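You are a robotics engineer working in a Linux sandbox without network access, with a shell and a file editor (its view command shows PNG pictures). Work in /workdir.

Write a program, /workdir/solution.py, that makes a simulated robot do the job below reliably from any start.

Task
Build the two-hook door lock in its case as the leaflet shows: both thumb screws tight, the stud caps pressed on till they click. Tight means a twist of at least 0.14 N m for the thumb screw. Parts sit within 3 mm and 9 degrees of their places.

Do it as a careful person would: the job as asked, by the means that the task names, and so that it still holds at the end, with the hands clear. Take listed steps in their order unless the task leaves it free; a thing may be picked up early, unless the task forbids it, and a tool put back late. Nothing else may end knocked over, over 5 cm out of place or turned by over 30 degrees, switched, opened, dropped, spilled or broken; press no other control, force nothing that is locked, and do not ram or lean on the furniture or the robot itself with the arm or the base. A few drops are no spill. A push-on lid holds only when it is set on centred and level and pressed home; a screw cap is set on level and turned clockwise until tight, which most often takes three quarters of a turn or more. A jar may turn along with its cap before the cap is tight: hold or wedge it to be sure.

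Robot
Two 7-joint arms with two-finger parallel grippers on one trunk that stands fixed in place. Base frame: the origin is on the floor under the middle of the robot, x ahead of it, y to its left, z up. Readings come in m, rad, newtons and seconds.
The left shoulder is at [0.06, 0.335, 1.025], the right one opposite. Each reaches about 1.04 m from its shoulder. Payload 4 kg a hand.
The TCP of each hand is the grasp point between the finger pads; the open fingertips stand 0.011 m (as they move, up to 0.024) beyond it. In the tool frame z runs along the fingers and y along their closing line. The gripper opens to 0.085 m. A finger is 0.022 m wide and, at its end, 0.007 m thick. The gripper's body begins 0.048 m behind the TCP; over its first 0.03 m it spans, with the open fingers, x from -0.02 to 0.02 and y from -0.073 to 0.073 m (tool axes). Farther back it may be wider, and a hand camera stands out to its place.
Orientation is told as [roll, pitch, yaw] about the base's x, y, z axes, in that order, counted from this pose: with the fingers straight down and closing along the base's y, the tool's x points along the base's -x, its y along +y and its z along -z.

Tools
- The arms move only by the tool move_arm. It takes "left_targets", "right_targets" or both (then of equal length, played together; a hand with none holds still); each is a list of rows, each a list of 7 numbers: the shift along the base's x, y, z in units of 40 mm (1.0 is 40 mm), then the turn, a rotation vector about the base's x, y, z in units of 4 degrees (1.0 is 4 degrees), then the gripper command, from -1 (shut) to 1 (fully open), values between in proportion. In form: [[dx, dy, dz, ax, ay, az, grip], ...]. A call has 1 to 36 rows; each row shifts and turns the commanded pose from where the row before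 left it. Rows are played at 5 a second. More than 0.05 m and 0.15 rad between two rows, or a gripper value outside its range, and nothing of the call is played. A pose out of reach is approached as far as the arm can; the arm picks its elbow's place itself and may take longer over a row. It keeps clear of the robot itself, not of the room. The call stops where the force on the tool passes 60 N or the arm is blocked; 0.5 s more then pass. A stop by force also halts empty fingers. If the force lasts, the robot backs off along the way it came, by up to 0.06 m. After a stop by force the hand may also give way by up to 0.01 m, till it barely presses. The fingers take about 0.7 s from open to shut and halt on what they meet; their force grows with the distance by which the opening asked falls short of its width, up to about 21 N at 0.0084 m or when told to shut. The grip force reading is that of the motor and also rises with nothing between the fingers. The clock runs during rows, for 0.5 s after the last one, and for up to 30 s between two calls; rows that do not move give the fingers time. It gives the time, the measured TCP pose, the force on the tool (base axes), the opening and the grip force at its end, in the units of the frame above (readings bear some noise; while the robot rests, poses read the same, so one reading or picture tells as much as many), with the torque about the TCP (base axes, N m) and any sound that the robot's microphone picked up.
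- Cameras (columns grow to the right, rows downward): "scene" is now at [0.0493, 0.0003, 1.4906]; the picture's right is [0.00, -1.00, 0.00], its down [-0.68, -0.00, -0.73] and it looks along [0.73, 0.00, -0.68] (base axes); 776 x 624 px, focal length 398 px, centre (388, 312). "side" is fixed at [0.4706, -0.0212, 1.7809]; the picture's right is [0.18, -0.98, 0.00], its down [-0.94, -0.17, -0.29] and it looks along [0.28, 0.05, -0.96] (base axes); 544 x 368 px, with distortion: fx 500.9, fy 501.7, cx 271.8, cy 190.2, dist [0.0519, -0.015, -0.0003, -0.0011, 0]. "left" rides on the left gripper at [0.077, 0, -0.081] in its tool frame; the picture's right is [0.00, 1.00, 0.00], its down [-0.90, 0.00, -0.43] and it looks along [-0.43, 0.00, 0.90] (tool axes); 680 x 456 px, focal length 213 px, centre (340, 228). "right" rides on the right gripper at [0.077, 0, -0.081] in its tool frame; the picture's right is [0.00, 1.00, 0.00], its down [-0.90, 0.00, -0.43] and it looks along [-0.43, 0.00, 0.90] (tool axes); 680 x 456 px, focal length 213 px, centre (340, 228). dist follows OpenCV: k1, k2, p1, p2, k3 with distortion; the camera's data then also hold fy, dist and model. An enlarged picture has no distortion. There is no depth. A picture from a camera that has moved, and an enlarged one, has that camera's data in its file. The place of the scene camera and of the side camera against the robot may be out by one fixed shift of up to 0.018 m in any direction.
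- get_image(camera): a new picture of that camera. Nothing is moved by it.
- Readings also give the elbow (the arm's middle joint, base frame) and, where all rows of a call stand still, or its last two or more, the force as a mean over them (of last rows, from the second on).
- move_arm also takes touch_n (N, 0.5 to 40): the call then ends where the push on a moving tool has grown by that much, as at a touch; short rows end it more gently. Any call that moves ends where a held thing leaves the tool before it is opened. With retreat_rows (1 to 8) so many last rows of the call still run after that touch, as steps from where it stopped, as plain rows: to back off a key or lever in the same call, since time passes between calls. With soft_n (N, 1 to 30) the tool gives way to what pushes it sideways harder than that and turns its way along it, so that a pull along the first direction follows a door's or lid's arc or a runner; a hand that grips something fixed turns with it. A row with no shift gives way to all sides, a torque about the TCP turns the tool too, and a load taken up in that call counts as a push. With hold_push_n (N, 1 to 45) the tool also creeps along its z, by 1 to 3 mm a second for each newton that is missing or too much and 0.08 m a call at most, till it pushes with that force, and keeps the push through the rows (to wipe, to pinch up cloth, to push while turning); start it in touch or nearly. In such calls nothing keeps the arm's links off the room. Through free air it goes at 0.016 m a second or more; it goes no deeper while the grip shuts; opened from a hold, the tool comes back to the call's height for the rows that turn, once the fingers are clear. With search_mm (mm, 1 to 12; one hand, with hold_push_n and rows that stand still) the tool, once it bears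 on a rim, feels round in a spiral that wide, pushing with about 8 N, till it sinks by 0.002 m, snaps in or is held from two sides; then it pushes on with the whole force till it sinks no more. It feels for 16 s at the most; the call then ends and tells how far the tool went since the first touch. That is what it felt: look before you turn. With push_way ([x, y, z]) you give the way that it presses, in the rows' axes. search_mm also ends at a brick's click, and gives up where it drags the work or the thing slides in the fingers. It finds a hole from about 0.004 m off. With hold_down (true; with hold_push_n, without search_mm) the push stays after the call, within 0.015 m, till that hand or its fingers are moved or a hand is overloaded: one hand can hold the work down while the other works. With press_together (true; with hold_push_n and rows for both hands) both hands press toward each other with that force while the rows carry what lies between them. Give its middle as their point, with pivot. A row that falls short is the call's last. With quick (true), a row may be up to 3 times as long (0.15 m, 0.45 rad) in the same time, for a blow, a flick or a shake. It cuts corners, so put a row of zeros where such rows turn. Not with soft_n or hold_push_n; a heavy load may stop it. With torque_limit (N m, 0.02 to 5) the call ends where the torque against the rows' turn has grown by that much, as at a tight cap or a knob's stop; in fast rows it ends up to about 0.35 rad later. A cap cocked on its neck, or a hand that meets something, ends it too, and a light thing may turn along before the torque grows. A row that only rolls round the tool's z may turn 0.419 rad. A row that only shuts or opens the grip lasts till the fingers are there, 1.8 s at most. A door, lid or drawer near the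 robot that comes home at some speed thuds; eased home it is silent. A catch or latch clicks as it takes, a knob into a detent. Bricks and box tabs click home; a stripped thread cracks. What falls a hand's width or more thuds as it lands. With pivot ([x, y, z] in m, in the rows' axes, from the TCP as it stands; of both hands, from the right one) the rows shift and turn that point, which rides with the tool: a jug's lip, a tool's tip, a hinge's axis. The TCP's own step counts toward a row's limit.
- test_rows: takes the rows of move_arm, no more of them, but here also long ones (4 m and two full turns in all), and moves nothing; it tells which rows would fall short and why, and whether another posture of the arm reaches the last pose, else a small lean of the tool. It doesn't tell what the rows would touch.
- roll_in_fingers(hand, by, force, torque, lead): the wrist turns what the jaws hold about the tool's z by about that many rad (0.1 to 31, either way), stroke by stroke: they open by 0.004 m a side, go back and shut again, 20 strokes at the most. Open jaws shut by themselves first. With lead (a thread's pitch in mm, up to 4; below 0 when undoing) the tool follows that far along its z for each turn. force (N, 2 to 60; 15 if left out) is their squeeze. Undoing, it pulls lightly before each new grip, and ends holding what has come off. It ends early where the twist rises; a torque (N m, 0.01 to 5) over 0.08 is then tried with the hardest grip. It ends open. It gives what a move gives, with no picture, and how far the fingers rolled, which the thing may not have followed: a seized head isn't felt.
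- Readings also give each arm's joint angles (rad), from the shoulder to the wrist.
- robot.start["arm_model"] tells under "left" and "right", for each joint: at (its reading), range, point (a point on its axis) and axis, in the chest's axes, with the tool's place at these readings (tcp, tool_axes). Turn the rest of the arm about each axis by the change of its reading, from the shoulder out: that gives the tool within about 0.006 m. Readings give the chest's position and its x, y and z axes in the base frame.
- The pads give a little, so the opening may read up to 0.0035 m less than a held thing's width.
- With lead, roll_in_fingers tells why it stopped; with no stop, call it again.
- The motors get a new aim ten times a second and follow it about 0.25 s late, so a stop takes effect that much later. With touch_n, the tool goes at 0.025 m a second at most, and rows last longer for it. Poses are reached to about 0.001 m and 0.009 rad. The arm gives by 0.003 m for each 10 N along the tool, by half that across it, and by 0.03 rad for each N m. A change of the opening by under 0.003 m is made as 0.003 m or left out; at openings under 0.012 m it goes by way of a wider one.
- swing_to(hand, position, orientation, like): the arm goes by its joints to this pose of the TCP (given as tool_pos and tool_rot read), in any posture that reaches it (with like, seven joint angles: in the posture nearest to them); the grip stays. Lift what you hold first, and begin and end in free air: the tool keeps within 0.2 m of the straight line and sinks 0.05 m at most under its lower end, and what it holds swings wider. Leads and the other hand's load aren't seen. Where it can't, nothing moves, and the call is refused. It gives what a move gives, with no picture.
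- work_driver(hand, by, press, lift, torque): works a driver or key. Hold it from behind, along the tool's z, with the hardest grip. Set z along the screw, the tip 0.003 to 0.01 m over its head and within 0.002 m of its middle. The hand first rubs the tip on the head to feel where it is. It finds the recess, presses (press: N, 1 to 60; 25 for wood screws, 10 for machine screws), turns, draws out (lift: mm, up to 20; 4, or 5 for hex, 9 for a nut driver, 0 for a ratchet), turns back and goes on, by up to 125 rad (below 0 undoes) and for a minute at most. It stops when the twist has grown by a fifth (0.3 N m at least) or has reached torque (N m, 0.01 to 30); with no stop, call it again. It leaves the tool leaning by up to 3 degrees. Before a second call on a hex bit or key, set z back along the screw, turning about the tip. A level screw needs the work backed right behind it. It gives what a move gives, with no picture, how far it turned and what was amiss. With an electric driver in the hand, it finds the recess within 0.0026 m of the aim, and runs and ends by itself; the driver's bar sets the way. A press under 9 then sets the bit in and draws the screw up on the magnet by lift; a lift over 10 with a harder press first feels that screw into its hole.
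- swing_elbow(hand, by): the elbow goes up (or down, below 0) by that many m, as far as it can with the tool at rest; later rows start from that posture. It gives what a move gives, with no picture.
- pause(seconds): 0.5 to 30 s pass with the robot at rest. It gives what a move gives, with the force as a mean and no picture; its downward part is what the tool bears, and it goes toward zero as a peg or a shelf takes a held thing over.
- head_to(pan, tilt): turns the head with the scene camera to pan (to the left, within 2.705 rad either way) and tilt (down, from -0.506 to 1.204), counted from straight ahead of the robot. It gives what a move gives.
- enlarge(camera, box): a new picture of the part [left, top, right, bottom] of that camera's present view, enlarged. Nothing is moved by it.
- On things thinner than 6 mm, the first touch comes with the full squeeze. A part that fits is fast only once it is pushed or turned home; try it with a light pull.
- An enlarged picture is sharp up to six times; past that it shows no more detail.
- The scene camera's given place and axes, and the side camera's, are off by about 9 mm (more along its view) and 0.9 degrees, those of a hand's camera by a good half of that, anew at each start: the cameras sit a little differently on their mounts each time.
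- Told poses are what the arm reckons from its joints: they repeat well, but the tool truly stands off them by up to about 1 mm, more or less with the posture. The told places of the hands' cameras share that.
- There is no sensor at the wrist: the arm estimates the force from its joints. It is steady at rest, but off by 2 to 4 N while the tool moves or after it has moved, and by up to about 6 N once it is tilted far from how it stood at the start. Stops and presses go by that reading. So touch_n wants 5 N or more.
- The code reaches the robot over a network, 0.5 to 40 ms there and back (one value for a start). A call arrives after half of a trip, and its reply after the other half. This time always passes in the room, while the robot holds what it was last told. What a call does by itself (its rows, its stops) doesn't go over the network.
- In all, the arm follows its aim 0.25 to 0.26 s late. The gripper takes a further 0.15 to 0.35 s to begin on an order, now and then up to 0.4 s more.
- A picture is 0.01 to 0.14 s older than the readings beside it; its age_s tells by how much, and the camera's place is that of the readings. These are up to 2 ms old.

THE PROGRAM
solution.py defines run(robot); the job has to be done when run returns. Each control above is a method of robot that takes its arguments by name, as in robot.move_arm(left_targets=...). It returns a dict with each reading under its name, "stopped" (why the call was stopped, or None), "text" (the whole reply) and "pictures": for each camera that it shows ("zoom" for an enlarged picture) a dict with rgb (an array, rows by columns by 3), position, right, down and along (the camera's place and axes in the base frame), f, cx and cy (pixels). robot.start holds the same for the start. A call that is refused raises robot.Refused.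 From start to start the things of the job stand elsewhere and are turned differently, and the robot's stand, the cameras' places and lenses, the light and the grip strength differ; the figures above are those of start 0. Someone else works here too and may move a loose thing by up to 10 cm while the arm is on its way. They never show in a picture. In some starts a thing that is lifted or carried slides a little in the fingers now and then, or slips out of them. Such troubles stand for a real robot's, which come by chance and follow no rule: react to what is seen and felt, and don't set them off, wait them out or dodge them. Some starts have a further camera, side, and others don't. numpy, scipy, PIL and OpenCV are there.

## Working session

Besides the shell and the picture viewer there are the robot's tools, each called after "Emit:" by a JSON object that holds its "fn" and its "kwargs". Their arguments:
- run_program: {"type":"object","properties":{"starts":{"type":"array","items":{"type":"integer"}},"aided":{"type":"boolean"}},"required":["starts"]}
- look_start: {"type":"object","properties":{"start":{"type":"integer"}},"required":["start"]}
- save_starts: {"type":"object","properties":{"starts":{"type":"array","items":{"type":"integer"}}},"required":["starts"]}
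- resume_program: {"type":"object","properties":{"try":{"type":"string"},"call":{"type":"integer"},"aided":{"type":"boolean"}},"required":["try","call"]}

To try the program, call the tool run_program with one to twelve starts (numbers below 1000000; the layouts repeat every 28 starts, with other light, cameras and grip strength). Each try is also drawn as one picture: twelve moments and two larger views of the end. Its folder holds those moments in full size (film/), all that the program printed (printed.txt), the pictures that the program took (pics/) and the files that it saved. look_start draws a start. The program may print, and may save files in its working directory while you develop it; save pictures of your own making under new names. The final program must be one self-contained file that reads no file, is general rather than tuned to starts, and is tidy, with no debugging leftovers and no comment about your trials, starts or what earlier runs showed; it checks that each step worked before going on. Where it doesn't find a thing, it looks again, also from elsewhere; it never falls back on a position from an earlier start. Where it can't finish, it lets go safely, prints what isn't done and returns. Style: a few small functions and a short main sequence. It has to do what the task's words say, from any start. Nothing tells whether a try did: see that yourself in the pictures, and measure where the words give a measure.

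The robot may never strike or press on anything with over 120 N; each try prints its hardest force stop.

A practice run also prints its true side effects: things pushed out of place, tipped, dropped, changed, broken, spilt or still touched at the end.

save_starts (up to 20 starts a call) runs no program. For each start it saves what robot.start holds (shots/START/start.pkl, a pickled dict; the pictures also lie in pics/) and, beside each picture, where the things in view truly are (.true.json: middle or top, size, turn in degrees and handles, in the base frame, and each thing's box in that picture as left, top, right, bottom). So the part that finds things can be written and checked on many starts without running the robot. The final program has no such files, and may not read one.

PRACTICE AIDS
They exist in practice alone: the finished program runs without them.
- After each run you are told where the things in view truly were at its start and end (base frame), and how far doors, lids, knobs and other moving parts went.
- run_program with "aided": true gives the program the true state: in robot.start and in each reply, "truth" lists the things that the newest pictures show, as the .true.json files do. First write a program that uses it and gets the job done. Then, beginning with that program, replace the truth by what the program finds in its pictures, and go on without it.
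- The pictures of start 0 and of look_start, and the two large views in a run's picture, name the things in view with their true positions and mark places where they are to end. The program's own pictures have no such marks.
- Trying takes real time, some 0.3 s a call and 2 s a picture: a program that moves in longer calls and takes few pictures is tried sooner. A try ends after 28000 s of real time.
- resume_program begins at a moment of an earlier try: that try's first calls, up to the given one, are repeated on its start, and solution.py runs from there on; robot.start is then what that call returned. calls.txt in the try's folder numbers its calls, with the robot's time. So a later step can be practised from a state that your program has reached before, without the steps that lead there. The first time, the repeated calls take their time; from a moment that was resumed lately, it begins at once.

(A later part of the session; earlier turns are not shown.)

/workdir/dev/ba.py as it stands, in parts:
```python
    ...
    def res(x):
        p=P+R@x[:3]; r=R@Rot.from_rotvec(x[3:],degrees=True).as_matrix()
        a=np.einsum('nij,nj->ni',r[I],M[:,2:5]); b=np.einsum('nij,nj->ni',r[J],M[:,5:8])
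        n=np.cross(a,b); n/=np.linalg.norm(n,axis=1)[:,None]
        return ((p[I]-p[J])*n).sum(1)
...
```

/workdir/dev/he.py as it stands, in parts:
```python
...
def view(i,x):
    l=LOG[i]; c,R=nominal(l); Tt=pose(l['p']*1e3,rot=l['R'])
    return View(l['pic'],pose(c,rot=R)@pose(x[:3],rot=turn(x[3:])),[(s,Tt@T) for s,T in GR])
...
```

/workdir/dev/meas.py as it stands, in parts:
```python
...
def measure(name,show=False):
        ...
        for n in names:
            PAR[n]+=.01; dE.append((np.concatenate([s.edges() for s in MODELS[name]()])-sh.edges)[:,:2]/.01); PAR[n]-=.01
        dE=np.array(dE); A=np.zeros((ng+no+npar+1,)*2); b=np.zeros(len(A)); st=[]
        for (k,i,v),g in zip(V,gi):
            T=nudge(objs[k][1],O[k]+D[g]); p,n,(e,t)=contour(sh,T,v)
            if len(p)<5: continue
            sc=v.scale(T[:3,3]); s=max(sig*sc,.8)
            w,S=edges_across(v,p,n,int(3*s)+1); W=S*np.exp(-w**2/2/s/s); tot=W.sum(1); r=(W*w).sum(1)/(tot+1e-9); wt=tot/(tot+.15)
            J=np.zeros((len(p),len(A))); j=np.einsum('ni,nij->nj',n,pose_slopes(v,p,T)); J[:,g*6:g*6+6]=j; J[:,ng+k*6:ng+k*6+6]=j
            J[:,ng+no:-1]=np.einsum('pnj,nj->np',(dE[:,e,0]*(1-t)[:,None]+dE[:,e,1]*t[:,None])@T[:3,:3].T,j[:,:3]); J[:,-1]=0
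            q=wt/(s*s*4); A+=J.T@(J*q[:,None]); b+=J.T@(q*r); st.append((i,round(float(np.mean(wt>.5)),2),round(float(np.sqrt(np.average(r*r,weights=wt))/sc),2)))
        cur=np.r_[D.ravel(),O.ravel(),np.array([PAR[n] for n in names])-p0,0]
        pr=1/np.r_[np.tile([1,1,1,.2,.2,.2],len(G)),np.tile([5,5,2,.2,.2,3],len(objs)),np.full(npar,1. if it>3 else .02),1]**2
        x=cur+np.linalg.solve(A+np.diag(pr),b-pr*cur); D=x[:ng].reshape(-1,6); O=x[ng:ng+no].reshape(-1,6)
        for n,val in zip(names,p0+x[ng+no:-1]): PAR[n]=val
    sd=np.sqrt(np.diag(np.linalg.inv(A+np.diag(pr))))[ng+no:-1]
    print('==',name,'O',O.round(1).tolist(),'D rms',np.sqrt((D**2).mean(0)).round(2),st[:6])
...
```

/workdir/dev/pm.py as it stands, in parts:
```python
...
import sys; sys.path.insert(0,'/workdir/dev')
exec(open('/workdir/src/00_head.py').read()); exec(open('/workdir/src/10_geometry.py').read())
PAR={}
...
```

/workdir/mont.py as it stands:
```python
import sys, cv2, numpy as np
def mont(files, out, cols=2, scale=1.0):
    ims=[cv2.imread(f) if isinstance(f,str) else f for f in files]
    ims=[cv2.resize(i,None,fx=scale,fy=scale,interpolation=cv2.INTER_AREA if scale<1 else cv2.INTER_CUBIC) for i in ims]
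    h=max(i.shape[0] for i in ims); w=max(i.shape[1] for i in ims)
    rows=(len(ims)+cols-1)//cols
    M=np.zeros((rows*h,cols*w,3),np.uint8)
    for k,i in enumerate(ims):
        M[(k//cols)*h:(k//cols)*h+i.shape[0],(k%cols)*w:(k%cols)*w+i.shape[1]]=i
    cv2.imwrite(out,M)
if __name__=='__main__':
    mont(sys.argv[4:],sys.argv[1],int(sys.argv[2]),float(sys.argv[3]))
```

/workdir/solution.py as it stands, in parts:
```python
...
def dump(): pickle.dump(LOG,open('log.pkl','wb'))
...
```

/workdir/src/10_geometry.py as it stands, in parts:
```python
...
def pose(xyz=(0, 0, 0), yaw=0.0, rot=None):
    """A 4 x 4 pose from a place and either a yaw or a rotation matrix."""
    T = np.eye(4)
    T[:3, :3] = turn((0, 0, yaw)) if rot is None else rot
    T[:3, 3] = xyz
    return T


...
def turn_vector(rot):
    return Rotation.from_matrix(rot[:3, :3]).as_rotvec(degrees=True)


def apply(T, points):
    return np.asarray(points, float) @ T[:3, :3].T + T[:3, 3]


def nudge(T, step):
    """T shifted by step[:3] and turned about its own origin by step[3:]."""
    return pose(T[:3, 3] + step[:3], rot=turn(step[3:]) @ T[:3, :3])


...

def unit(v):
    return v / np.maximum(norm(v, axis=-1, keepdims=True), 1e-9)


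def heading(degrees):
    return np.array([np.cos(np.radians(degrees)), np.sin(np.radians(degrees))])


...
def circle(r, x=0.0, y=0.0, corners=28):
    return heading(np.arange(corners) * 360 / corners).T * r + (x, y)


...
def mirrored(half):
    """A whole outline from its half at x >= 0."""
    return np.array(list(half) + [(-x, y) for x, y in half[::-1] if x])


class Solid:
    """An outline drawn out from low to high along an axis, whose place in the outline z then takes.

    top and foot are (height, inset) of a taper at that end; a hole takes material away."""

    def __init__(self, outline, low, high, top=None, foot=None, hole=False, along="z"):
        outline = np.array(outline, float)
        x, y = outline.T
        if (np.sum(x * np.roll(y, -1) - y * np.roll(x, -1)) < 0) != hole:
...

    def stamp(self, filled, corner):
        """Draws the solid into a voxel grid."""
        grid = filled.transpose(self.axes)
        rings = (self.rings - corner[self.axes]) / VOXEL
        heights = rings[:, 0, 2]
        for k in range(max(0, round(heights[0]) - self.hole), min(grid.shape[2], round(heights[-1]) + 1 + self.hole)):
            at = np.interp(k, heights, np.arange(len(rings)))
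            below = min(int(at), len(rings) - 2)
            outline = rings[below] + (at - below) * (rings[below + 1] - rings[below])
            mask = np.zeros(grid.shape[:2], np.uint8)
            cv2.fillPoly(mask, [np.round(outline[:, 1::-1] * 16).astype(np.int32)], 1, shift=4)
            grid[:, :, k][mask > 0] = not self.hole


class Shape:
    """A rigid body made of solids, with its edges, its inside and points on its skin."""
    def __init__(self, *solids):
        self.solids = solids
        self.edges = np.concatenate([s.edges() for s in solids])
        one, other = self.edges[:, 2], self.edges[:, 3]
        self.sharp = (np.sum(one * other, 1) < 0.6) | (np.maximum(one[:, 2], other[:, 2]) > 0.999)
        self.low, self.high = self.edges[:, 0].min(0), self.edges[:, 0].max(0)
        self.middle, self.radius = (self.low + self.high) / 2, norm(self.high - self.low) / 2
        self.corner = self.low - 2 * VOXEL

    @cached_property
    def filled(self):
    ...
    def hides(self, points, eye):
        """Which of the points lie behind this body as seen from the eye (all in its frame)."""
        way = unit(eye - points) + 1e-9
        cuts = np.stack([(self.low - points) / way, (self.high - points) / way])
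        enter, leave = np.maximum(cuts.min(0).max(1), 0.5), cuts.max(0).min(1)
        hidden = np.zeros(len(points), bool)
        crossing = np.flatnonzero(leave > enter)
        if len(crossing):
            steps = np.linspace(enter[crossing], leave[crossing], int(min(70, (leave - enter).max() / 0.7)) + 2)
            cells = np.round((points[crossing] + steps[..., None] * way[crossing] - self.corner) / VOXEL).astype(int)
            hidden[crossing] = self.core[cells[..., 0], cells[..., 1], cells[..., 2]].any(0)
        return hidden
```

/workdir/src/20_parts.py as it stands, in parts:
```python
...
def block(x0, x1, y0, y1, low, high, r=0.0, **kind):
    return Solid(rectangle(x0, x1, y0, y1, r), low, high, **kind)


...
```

View /workdir/tmp/a.png

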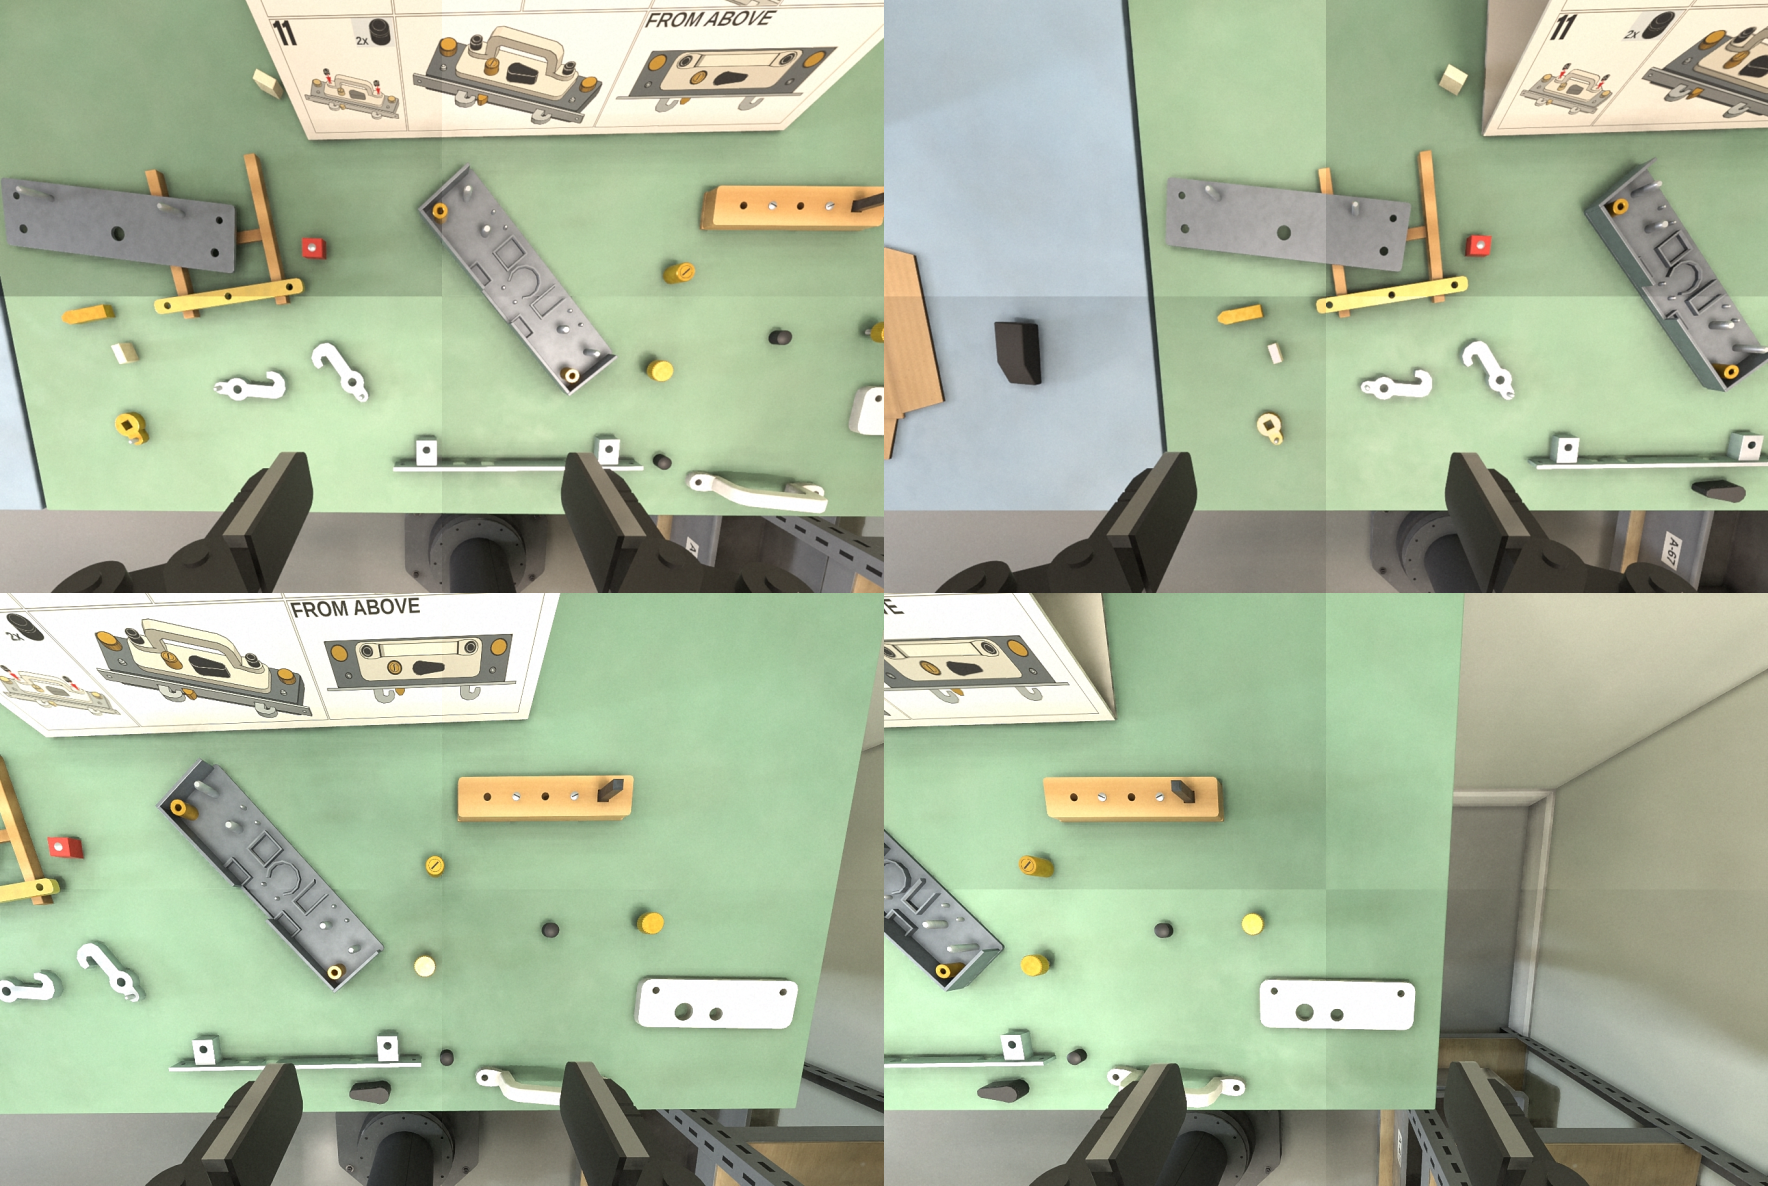

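```bash
cd /workdir
cat > build.sh <<'EOF'
#!/bin/sh
# build.sh [extra dev files...] : joins src/*.py (and any dev additions) into solution.py
cd /workdir && python - "$@" <<'PY'
import glob,sys
open('solution.py','w').write('\n\n'.join(open(f).read().strip('\n')+'\n' for f in sorted(glob.glob('src/*.py'))+sys.argv[1:]))
PY
python -m py_compile solution.py
EOF
chmod +x build.sh
python - <<'EOF'
import re
s=open('/workdir/src/10_geometry.py').read()
s=s.replace('''def unit(v):''','''def freedom(T, shifts, turns, frame=None):
    """The likely nudges of T as columns: shifts along and turns about the axes of a frame (the base's, at T)."""
    frame = pose(T[:3, 3]) if frame is None else frame
    axes, arm = frame[:3, :3], T[:3, 3] - frame[:3, 3]
    swing = np.radians(np.cross(axes.T, arm).T)
    return np.block([[axes, swing], [np.zeros((3, 3)), axes]]) * np.r_[shifts, turns]


def unit(v):''')
s=s.replace('''class Solid:''','''def box_crossing(low, high, points, way):
    """How far along its way each point's ray enters and leaves a box."""
    cuts = np.stack([(low - points) / (way + 1e-9), (high - points) / (way + 1e-9)])
    return np.maximum(cuts.min(0).max(-1), 0.5), cuts.max(0).min(-1)


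class Solid:''')
s=s.replace('''        way = unit(eye - points) + 1e-9
        cuts = np.stack([(self.low - points) / way, (self.high - points) / way])
        enter, leave = np.maximum(cuts.min(0).max(1), 0.5), cuts.max(0).min(1)
''','''        way = unit(eye - points)
        enter, leave = box_crossing(self.low, self.high, points, way)
''')
s=s.replace('''    def stamp(self''','''    def draw(self, mask, project):
        """Draws the solid's silhouette into a mask; a hole leaves open what can be seen through it."""
        rings = np.round(project(self.rings[..., self.axes]) * 16).astype(np.int32)
        if self.hole:
            return
        walls = np.stack([rings[0], np.roll(rings[0], 1, 0), np.roll(rings[-1], 1, 0), rings[-1]], 1)
        for face in (*rings, *walls):
            cv2.fillPoly(mask, [face], 1, shift=4)

    def stamp(self''').replace('''; a hole leaves open what can be seen through it."""
        rings = np.round(project(self.rings[..., self.axes]) * 16).astype(np.int32)
        if self.hole:
            return
''','''."""
        rings = np.round(project(self.rings[..., self.axes]) * 16).astype(np.int32)
''')
open('/workdir/src/10_geometry.py','w').write(s)
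EOF
cat > src/25_gripper.py <<'EOF'
# ---------------------------------------------------------------- the gripper, in its tool frame

FULLY_OPEN = 85.2
PAD_WIDTH, PAD_LENGTH, PAD_THICKNESS = 22.0, 37.5, 6.6


def fingertip(opening):
    """How far the fingertips stand beyond the TCP."""
    return np.sqrt(57.49 ** 2 - (opening / 2 - 5.7) ** 2) - 33


def gripper_boxes(narrow, wide=None):
    """(low, high) corners of boxes round the hand while its opening goes from narrow to wide."""
    inner, outer, tip = narrow / 2, (narrow if wide is None else wide) / 2, fingertip(narrow)
    finger = np.array([[(-11, inner, tip - PAD_LENGTH), (11, outer + PAD_THICKNESS, tip)],
                       [(-11, inner, tip - 45), (11, outer + 13, tip - 9)],
                       [(-20, inner, -85), (20, outer + 32, tip - 37)]])
    body = [[(-22, -73, -85), (22, 73, -48)], [(-45, -60, -330), (45, 60, -68)], [(52, -24, -115), (104, 24, -52)],
            [(-62, -24, -155), (-35, 24, -95)], [(0, -48, -215), (100, 48, -150)]]
    return np.concatenate([finger, np.sort(finger * (1, -1, 1), axis=1), body])


def open_fingers_shape():
    """The open pads and the palm, on which a hand's camera is gauged."""
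    corner = [(6.28, 6.28) + 4.72 * heading(a) for a in (0, 22.5, 45, 67.5, 90)]
    pad = mirrored([(11, -26.58)] + corner)
    palm = mirrored([(15.16, -55), (15.16, -49.57), (7.79, -49.57), (0, -51.64)])[:, ::-1]
    layers = [sorted((inner * s, outer * s)) for s in BOTH for inner, outer in ((42.76, 44.33), (44.33, 49.4))]
    return Shape(*(Solid(pad, *layer, along="y") for layer in layers), Solid(palm, 8.47, 11.47, along="x"))


OPEN_FINGERS = open_fingers_shape()
KNUCKLES = np.array([[(-15, 47, -50), (15, 62, -29)], [(-15, -62, -50), (15, -47, -29)], [(-15, 36, -60), (15, 62, -38)],
                     [(-15, -62, -60), (15, -36, -38)], [(-20, -25, -75), (20, 25, -54.5)]])
EOF
cat > src/30_vision.py <<'EOF'
# ---------------------------------------------------------------- fitting shapes to pictures

TABLE_COLOUR = np.array([120.0, 170.0, 125.0])


def greenness(rgb, least=0.08, surely=0.16):
    """From 0 to 1: how much a colour is that of the table."""
    red, green, blue = np.moveaxis(rgb, -1, 0)
    return np.clip(((green - np.maximum(red, blue)) / (green + 15) - least) / (surely - least), 0, 1)


def balanced(rgb):
    """A picture with exposure and colour cast evened out on the table's green."""
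    rgb = np.asarray(rgb, np.float32)
    small = cv2.resize(rgb, None, fx=0.2, fy=0.2, interpolation=cv2.INTER_AREA).reshape(-1, 3)
    green = greenness(small, 0.0, 1.0)
    table = small[green > max(0.06, 0.7 * np.percentile(green, 95))]
    return rgb * (TABLE_COLOUR / np.median(table, 0)).astype(np.float32) if len(table) > 100 else rgb


class View:
    """A picture with its camera's pose, and the boxes of the hand (in the tool's frame) that stand in it."""

    def __init__(self, rgb, f, centre, camera, tool, boxes):
        self.rgb, self.f, self.centre = rgb, f, np.array(centre, float)
        self.camera, self.eye, self.tool, self.boxes = camera, camera[:3, 3], tool, boxes
        self.size = np.array(rgb.shape[1::-1])
        self.smooth = cv2.GaussianBlur(rgb, (0, 0), 0.8)

    def halved(self):
        rgb = cv2.resize(self.rgb, None, fx=0.5, fy=0.5, interpolation=cv2.INTER_AREA)
        return View(rgb, self.f / 2, (self.centre - 0.5) / 2, self.camera, self.tool, self.boxes)

    def project(self, points):
        local = (points - self.eye) @ self.camera[:3, :3]
        return self.f * local[..., :2] / np.maximum(local[..., 2:], 1.0) + self.centre

    def cast(self, pixels, height):
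        """Where the rays through pixels meet the level plane at a height."""
        pixels = (np.asarray(pixels, float) - self.centre) / self.f
        rays = np.concatenate([pixels, np.ones_like(pixels[..., :1])], -1) @ self.camera[:3, :3].T
        return self.eye + rays * (height - self.eye[2]) / np.minimum(rays[..., 2:], -0.05)

    def pixel_slopes(self, points):
        """How each point's pixel moves with the point: N x 2 x 3."""
        axes = self.camera[:3, :3].T
        local = (points - self.eye) @ axes.T
        return self.f / local[:, 2, None, None] * (axes[:2] - (local[:, :2] / local[:, 2:])[..., None] * axes[2])

    def scale(self, point):
        """Pixels per mm at a point."""
        return self.f / max(1.0, (point - self.eye) @ self.camera[:3, 2])

    def colours(self, pixels):
        flat = pixels.reshape(len(pixels), -1, 2).astype(np.float32)
        values = cv2.remap(self.smooth, flat, None, cv2.INTER_LINEAR, borderMode=cv2.BORDER_REPLICATE)
        return values.reshape(pixels.shape[:-1] + (3,))

    def shows(self, points, others=()):
        """Which points are in the picture and behind neither the hand nor the other (shape, pose) pairs."""
        pixels = self.project(points)
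        shown = np.all((pixels > 3) & (pixels < self.size - 4), 1)
        back = inv(self.tool)
        near = apply(back, points)[:, None]
        enter, leave = box_crossing(self.boxes[:, 0], self.boxes[:, 1], near, unit(apply(back, self.eye) - near))
        shown &= ~np.any(leave > enter, 1)
        for shape, T in others:
            back = inv(T)
            shown[shown] = ~shape.hides(apply(back, points[shown]), apply(back, self.eye))
        return shown

    def silhouette(self, shape, T, margin=0):
        """The shape's mask in a window round it, and that window's top left pixel."""
        pixels = self.project(apply(T, shape.corners))
        corner = np.floor(pixels.min(0)).astype(int) - margin
        mask = np.zeros(np.minimum(np.ceil(pixels.max(0)).astype(int) + margin + 1 - corner, 3000)[::-1], np.uint8)
        for solid in shape.solids:
            if not solid.hole:
                solid.draw(mask, lambda points: self.project(apply(T, points)) - corner)
        return mask, corner


@dataclass
class Contour:
    """Points on the edges of a body that a view shows, their outward normals there, and which lie on its outline."""
    view: View
    points: np.ndarray
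    normals: np.ndarray
    outline: np.ndarray

    @property
    def weights(self):
        return np.where(self.outline, 1.0, 0.5)

    def pose_slopes(self, T):
        """How far each point moves along its normal, in pixels, with a nudge of T."""
        slopes = np.einsum("ni,nij->nj", self.normals, self.view.pixel_slopes(self.points))
        return np.c_[slopes, np.radians(np.cross(self.points - T[:3, 3], slopes))]

    def edges(self, reach):
        """The picture's edges along each normal: their offsets in pixels, and strengths from 0 to 1."""
        along = np.arange(-reach - 4, reach + 5)
        across = self.normals[:, None, ::-1] * (1, -1) * np.array([-1.5, 0, 1.5])[:, None]
        line = self.view.project(self.points)[:, None] + along[:, None] * self.normals[:, None]
        profile = self.view.colours(line[:, :, None] + across[:, None]).mean(2)
        slope = norm(profile[:, 4:-2] - profile[:, 2:-4], axis=2) / 2
        left, mid, right = slope[:, :-2], slope[:, 1:-1], slope[:, 2:]
        peak = (mid > left) & (mid >= right)
        where = along[4:-4] + peak * (left - right) / np.minimum(2 * (left - 2 * mid + right), -1e-6)
        strength = peak * mid ** 2 / (mid ** 2 + 4.0 ** 2) * (mid / (ndimage.maximum_filter1d(mid, 7, axis=1) + 1e-6)) ** 2
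        green = greenness(profile)
        before, after = green[:, 1:-7], green[:, 7:-1]
        return where, strength * np.where(self.outline[:, None], 1 - 0.7 * before, 1 - 0.7 * np.minimum(before, after))


def contour(shape, T, view, others=(), spacing=3.0, most=400):
    """What a view shows of a shape's outline and sharp edges."""
    start, end, one, other = shape.edges.transpose(1, 0, 2)
    sight = apply(inv(T), view.eye) - start
    facing = (np.sum(one * sight, 1) > 0).astype(int) + (np.sum(other * sight, 1) > 0)
    seen = np.flatnonzero((facing == 1) | (facing == 2) & shape.sharp)
    a, b = apply(T, start[seen]), apply(T, end[seen])
    run = view.project(b) - view.project(a)
    length = np.minimum(norm(run, axis=1), 3000) / facing[seen] + 1e-9
    ends = np.cumsum(length)
    marks = np.arange(0, ends[-1], max(spacing, ends[-1] / (3 * most)))
    k = np.searchsorted(ends, marks)
    points = b[k] - ((ends[k] - marks) / length[k])[:, None] * (b - a)[k]
    keep = np.flatnonzero(view.shows(points, [(shape, T)] + list(others)))
    keep = keep[np.linspace(0, len(keep) - 1, min(most, len(keep))).astype(int)]
    points, k = points[keep], k[keep]
    normals = unit(run[k])[:, ::-1] * (1, -1)
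    outward = np.einsum("nij,nj->ni", view.pixel_slopes(points), (one + other)[seen[k]] @ T[:3, :3].T)
    normals *= np.where(np.sum(normals * outward, 1) < 0, -1, 1)[:, None]
    return Contour(view, points, normals, facing[seen[k]] == 1)


@dataclass
class Fit:
    """A pose, and the share of the shape's edges that the pictures bear out there."""
    pose: np.ndarray
    support: float


DRAWS = np.random.default_rng(0).normal(size=(2500, 6)) * np.linspace(0, 1.6, 2500)[:, None] ** 0.5


def best_draw(contours, T, spread, z, extent):
    """Of many poses within an extent of z, the one whose edges meet most of the pictures', and how closely they lie."""
    draws, score, gaps = extent * DRAWS, 0, []
    for c in contours:
        moves = c.pose_slopes(T) @ spread @ draws.T
        reach = int(np.clip(np.percentile(np.abs(moves[:, -200:]), 98), 4, 90))
        gaps.append(max(1.0, reach / 12))
        strength = c.edges(reach)[1]
        bell = -(np.arange(-round(2 * gaps[-1]), round(2 * gaps[-1]) + 1) / gaps[-1]) ** 2 / 6
        ridge = np.pad(ndimage.grey_dilation(strength, structure=bell[None]).clip(0), ((0, 0), (1, 1)))
        cells = np.clip(np.round(moves).astype(int) + reach + 1, 0, 2 * reach + 2)
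        score = score + c.weights @ np.take_along_axis(ridge, cells, 1)
    score = score / sum(c.weights.sum() for c in contours) - 0.004 * np.sum((z + draws) ** 2, 1)
    return z + draws[np.argmax(score)], max(gaps)


def pulled(contours, T, spread, z, blur):
    """One least-squares step of z towards the edges within about blur pixels, and the share of edges so found."""
    A, b, found = np.eye(6), -z, 0
    for c in contours:
        where, strength = c.edges(int(3 * blur) + 1)
        near = strength * np.exp(-where ** 2 / (2 * blur ** 2))
        total = near.sum(1)
        slopes = c.pose_slopes(T) @ spread
        weighted = slopes.T * c.weights * total / (total + 0.15) / (3 * blur) ** 2
        A, b = A + weighted @ slopes, b + weighted @ (np.sum(near * where, 1) / (total + 1e-9))
        found += c.weights @ near.max(1)
    return z + np.linalg.solve(A, b), found / sum(c.weights.sum() for c in contours)


def fit(shape, guess, spread, views, others=()):
    """The pose, some likely nudges (the columns of spread) from the guess, that lays a shape on the views' edges."""
    z, support, blur = np.zeros(6), 0.0, 1.0
    finest = max(1.0, 0.15 * views[0].scale(apply(guess, shape.middle)))
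    for extent in (1.0, 0.35, 0, 0, 0, 0, 0):
        T = nudge(guess, spread @ z)
        contours = [c for c in (contour(shape, T, view, others) for view in views) if len(c.points) > 11]
        if not contours:
            return Fit(guess, 0.0)
        if extent:
            z, blur = best_draw(contours, T, spread, z, extent)
            blur *= 2
        else:
            z, support = pulled(contours, T, spread, z, max(blur, finest))
            blur *= 0.6
    return Fit(nudge(guess, spread @ z), support)
EOF
python - <<'EOF'
s=open('/workdir/src/10_geometry.py').read()
s=s.replace('''        self.corner = self.low - 2 * VOXEL
''','''        self.corner = self.low - 2 * VOXEL
        self.corners = np.array(list(itertools.product(*zip(self.low, self.high))))
''')
open('/workdir/src/10_geometry.py','w').write(s)
EOF
cat > dev/lib.py <<'EOF'
import sys,glob,pickle,json,time,os
sys.path.insert(0,'/workdir')
for f in sorted(glob.glob('/workdir/src/*.py')): exec(compile(open(f).read(),f,'exec'))
from mont import mont
np.set_printoptions(suppress=True,linewidth=200,precision=2)
def told(p): return pose(np.array(p['position'])*1e3,rot=np.array([p['right'],p['down'],p['along']]).T)
def draw(v,items,im=None,r=12,others=()):
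    im=v.rgb[:,:,::-1].clip(0,255).astype(np.uint8).copy() if im is None else im
    for shape,T in items:
        c=contour(shape,T,v,others,spacing=4,most=900)
        for u,o in zip(v.project(c.points),c.outline): cv2.circle(im,tuple(np.round(u*16).astype(int)),r,(255,0,255) if o else (255,200,0),-1,cv2.LINE_AA,4)
    return im
NAMES={'lock case':'case','lock hook':'hook','guide block':'guide','drive hub':'hub','strike plunger':'plunger','detent block':'detent','drive bar':'bar','faceplate':'faceplate','lock cover':'cover','square spindle':'spindle','backplate':'backplate','key cylinder':'cylinder','thumb lever':'lever','pull handle':'handle','thumb screw':'screw','stud cap':'cap'}
def truth_pose(t):
    k=NAMES[t['name']]; s=SHAPES[k]
    return k,pose(np.array(t['centre'])*1e3,t['yaw'])@pose(-s.middle)
def truth(k):
    out={}
    for f in glob.glob(f'/workdir/shots/{k%28}/pics/*.true.json'):
        for t in json.load(open(f))['things']:
            if t['name'] in NAMES: out[tuple(t['centre'])]=truth_pose(t)+(t['tilt'],)
    return list(out.values())
EOF
cat > dev/t_cal.py <<'EOF'
from lib import *
def views(ls,mount):
    return [View(np.asarray(l['pic']['rgb'],np.float32),l['pic']['f'],(l['pic']['cx']-.5,l['pic']['cy']-.5),mount,np.eye(4),KNUCKLES) for l in ls]
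def cal(full,zs):
    m0=inv(pose(full['p']*1e3,rot=full['R']))@told(full['pic']); m=m0
    for ls,sh,tu in (([full],(5,5,5),(.6,.6,.6)),([full]+zs,(1.5,1.5,1.5),(.7,.7,.7)),(zs,(1,1,1),(.7,.7,.7))):
        r=fit(OPEN_FINGERS,np.eye(4),freedom(np.eye(4),sh,tu),views(ls,m)); m=inv(r.pose)@m
    return m,m0,r.support
if __name__=='__main__':
    out={}; ims=[]
    for k in (0,1,2,3,4,5,6,7,8,9,10,13):
        L=pickle.load(open(f'/workdir/runs/007_start{k}/log.pkl','rb'))
        for side,i in (('left',0),('right',12)):
            t=time.time(); m,m0,s=cal(L[i],L[i+1:i+4]); d=inv(m0)@m; out[k,side]=m
            print(k,side,d[:3,3],turn_vector(d),round(s,2),round(time.time()-t,1),L[i]['open'])
            if k in (2,13): ims+=[draw(v,[(OPEN_FINGERS,np.eye(4))]) for v in views(L[i+1:i+4],m)]
    pickle.dump(out,open('/workdir/dev/mounts.pkl','wb')); print(pickle.load(open('/workdir/dev/he1.pkl','rb')))
    mont(ims,'/workdir/tmp/a.png',3,.8)
EOF
cd dev && python t_cal.py
```

```text
0 left [ 2.51  3.8  -8.15] [ 0.13  0.61 -0.05] 0.88 0.3 0.0852
0 right [ 1.28 -1.34 -1.87] [ 0.64  0.01 -0.21] 0.92 0.3 0.0852
1 left [0.37 2.69 2.82] [ 0.69  0.19 -0.57] 0.84 0.3 0.0852
1 right [ 6.63 -3.15 -4.69] [ 0.53  0.21 -0.12] 0.89 0.3 0.0852
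2 left [ 4.07 -0.19 10.31] [ 0.58  0.29 -0.08] 0.86 0.3 0.0853
2 right [ -4.12   2.58 -11.71] [-0.12 -0.4   0.68] 0.9 0.3 0.0853
3 left [-1.72  0.13 -8.21] [0.05 0.12 0.23] 0.86 0.3 0.0852
3 right [-0.96 -0.29 -1.12] [ 1.05 -0.42 -0.02] 0.93 0.3 0.0852
4 left [-0.68 -3.09  3.25] [ 0.38 -0.35 -0.12] 0.81 0.3 0.0852
4 right [-3.29 -1.04  2.28] [ 0.26 -0.06  0.53] 0.85 0.3 0.0852
5 left [ 1.04  3.25 -7.35] [-0.05 -0.02 -0.15] 0.93 0.3 0.0852
5 right [ 3.95 -0.49 -3.2 ] [ 0.1  -0.11  0.32] 0.92 0.3 0.0852
6 left [ 5.15 -4.71  1.84] [ 0.6  -0.17 -0.29] 0.84 0.3 0.0853
6 right [-0.36 -0.06 -9.25] [ 0.57 -0.47 -0.31] 0.89 0.3 0.0853
7 left [-2.78  0.92  3.76] [ 0.04 -0.26 -0.08] 0.84 0.3 0.0852
7 right [ 4.13  2.97 -3.66] [ 0.28  0.44 -0.09] 0.92 0.3 0.0852
8 left [-3.67  1.82  2.11] [ 0.22 -0.53 -0.22] 0.89 0.3 0.0851
8 right [1.07 3.54 5.55] [ 0.25  0.7  -0.28] 0.86 0.3 0.0851
9 left [-2.57 -0.9   9.59] [ 0.69 -0.78 -0.31] 0.84 0.3 0.0852
9 right [ 2.91 -0.88  5.13] [1.06 0.12 0.68] 0.88 0.3 0.0852
10 left [-2.66  0.19  6.15] [ 0.21 -0.26 -0.28] 0.84 0.3 0.0851
10 right [ 1.16  0.21 -0.96] [0.34 0.15 0.42] 0.9 0.3 0.0851
13 left [-2.19  2.34 -4.9 ] [-0.09 -0.34 -0.07] 0.9 0.2 0.0851
13 right [ -0.63  -0.18 -19.89] [0.13 0.32 0.01] 0.89 0.3 0.0851
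{'left': array([ 2.54,  4.48, -7.84,  0.17,  0.57, -0.1 ]), 'right': array([ 1.43, -0.61, -1.64,  0.41,  0.07, -0.27])}
```

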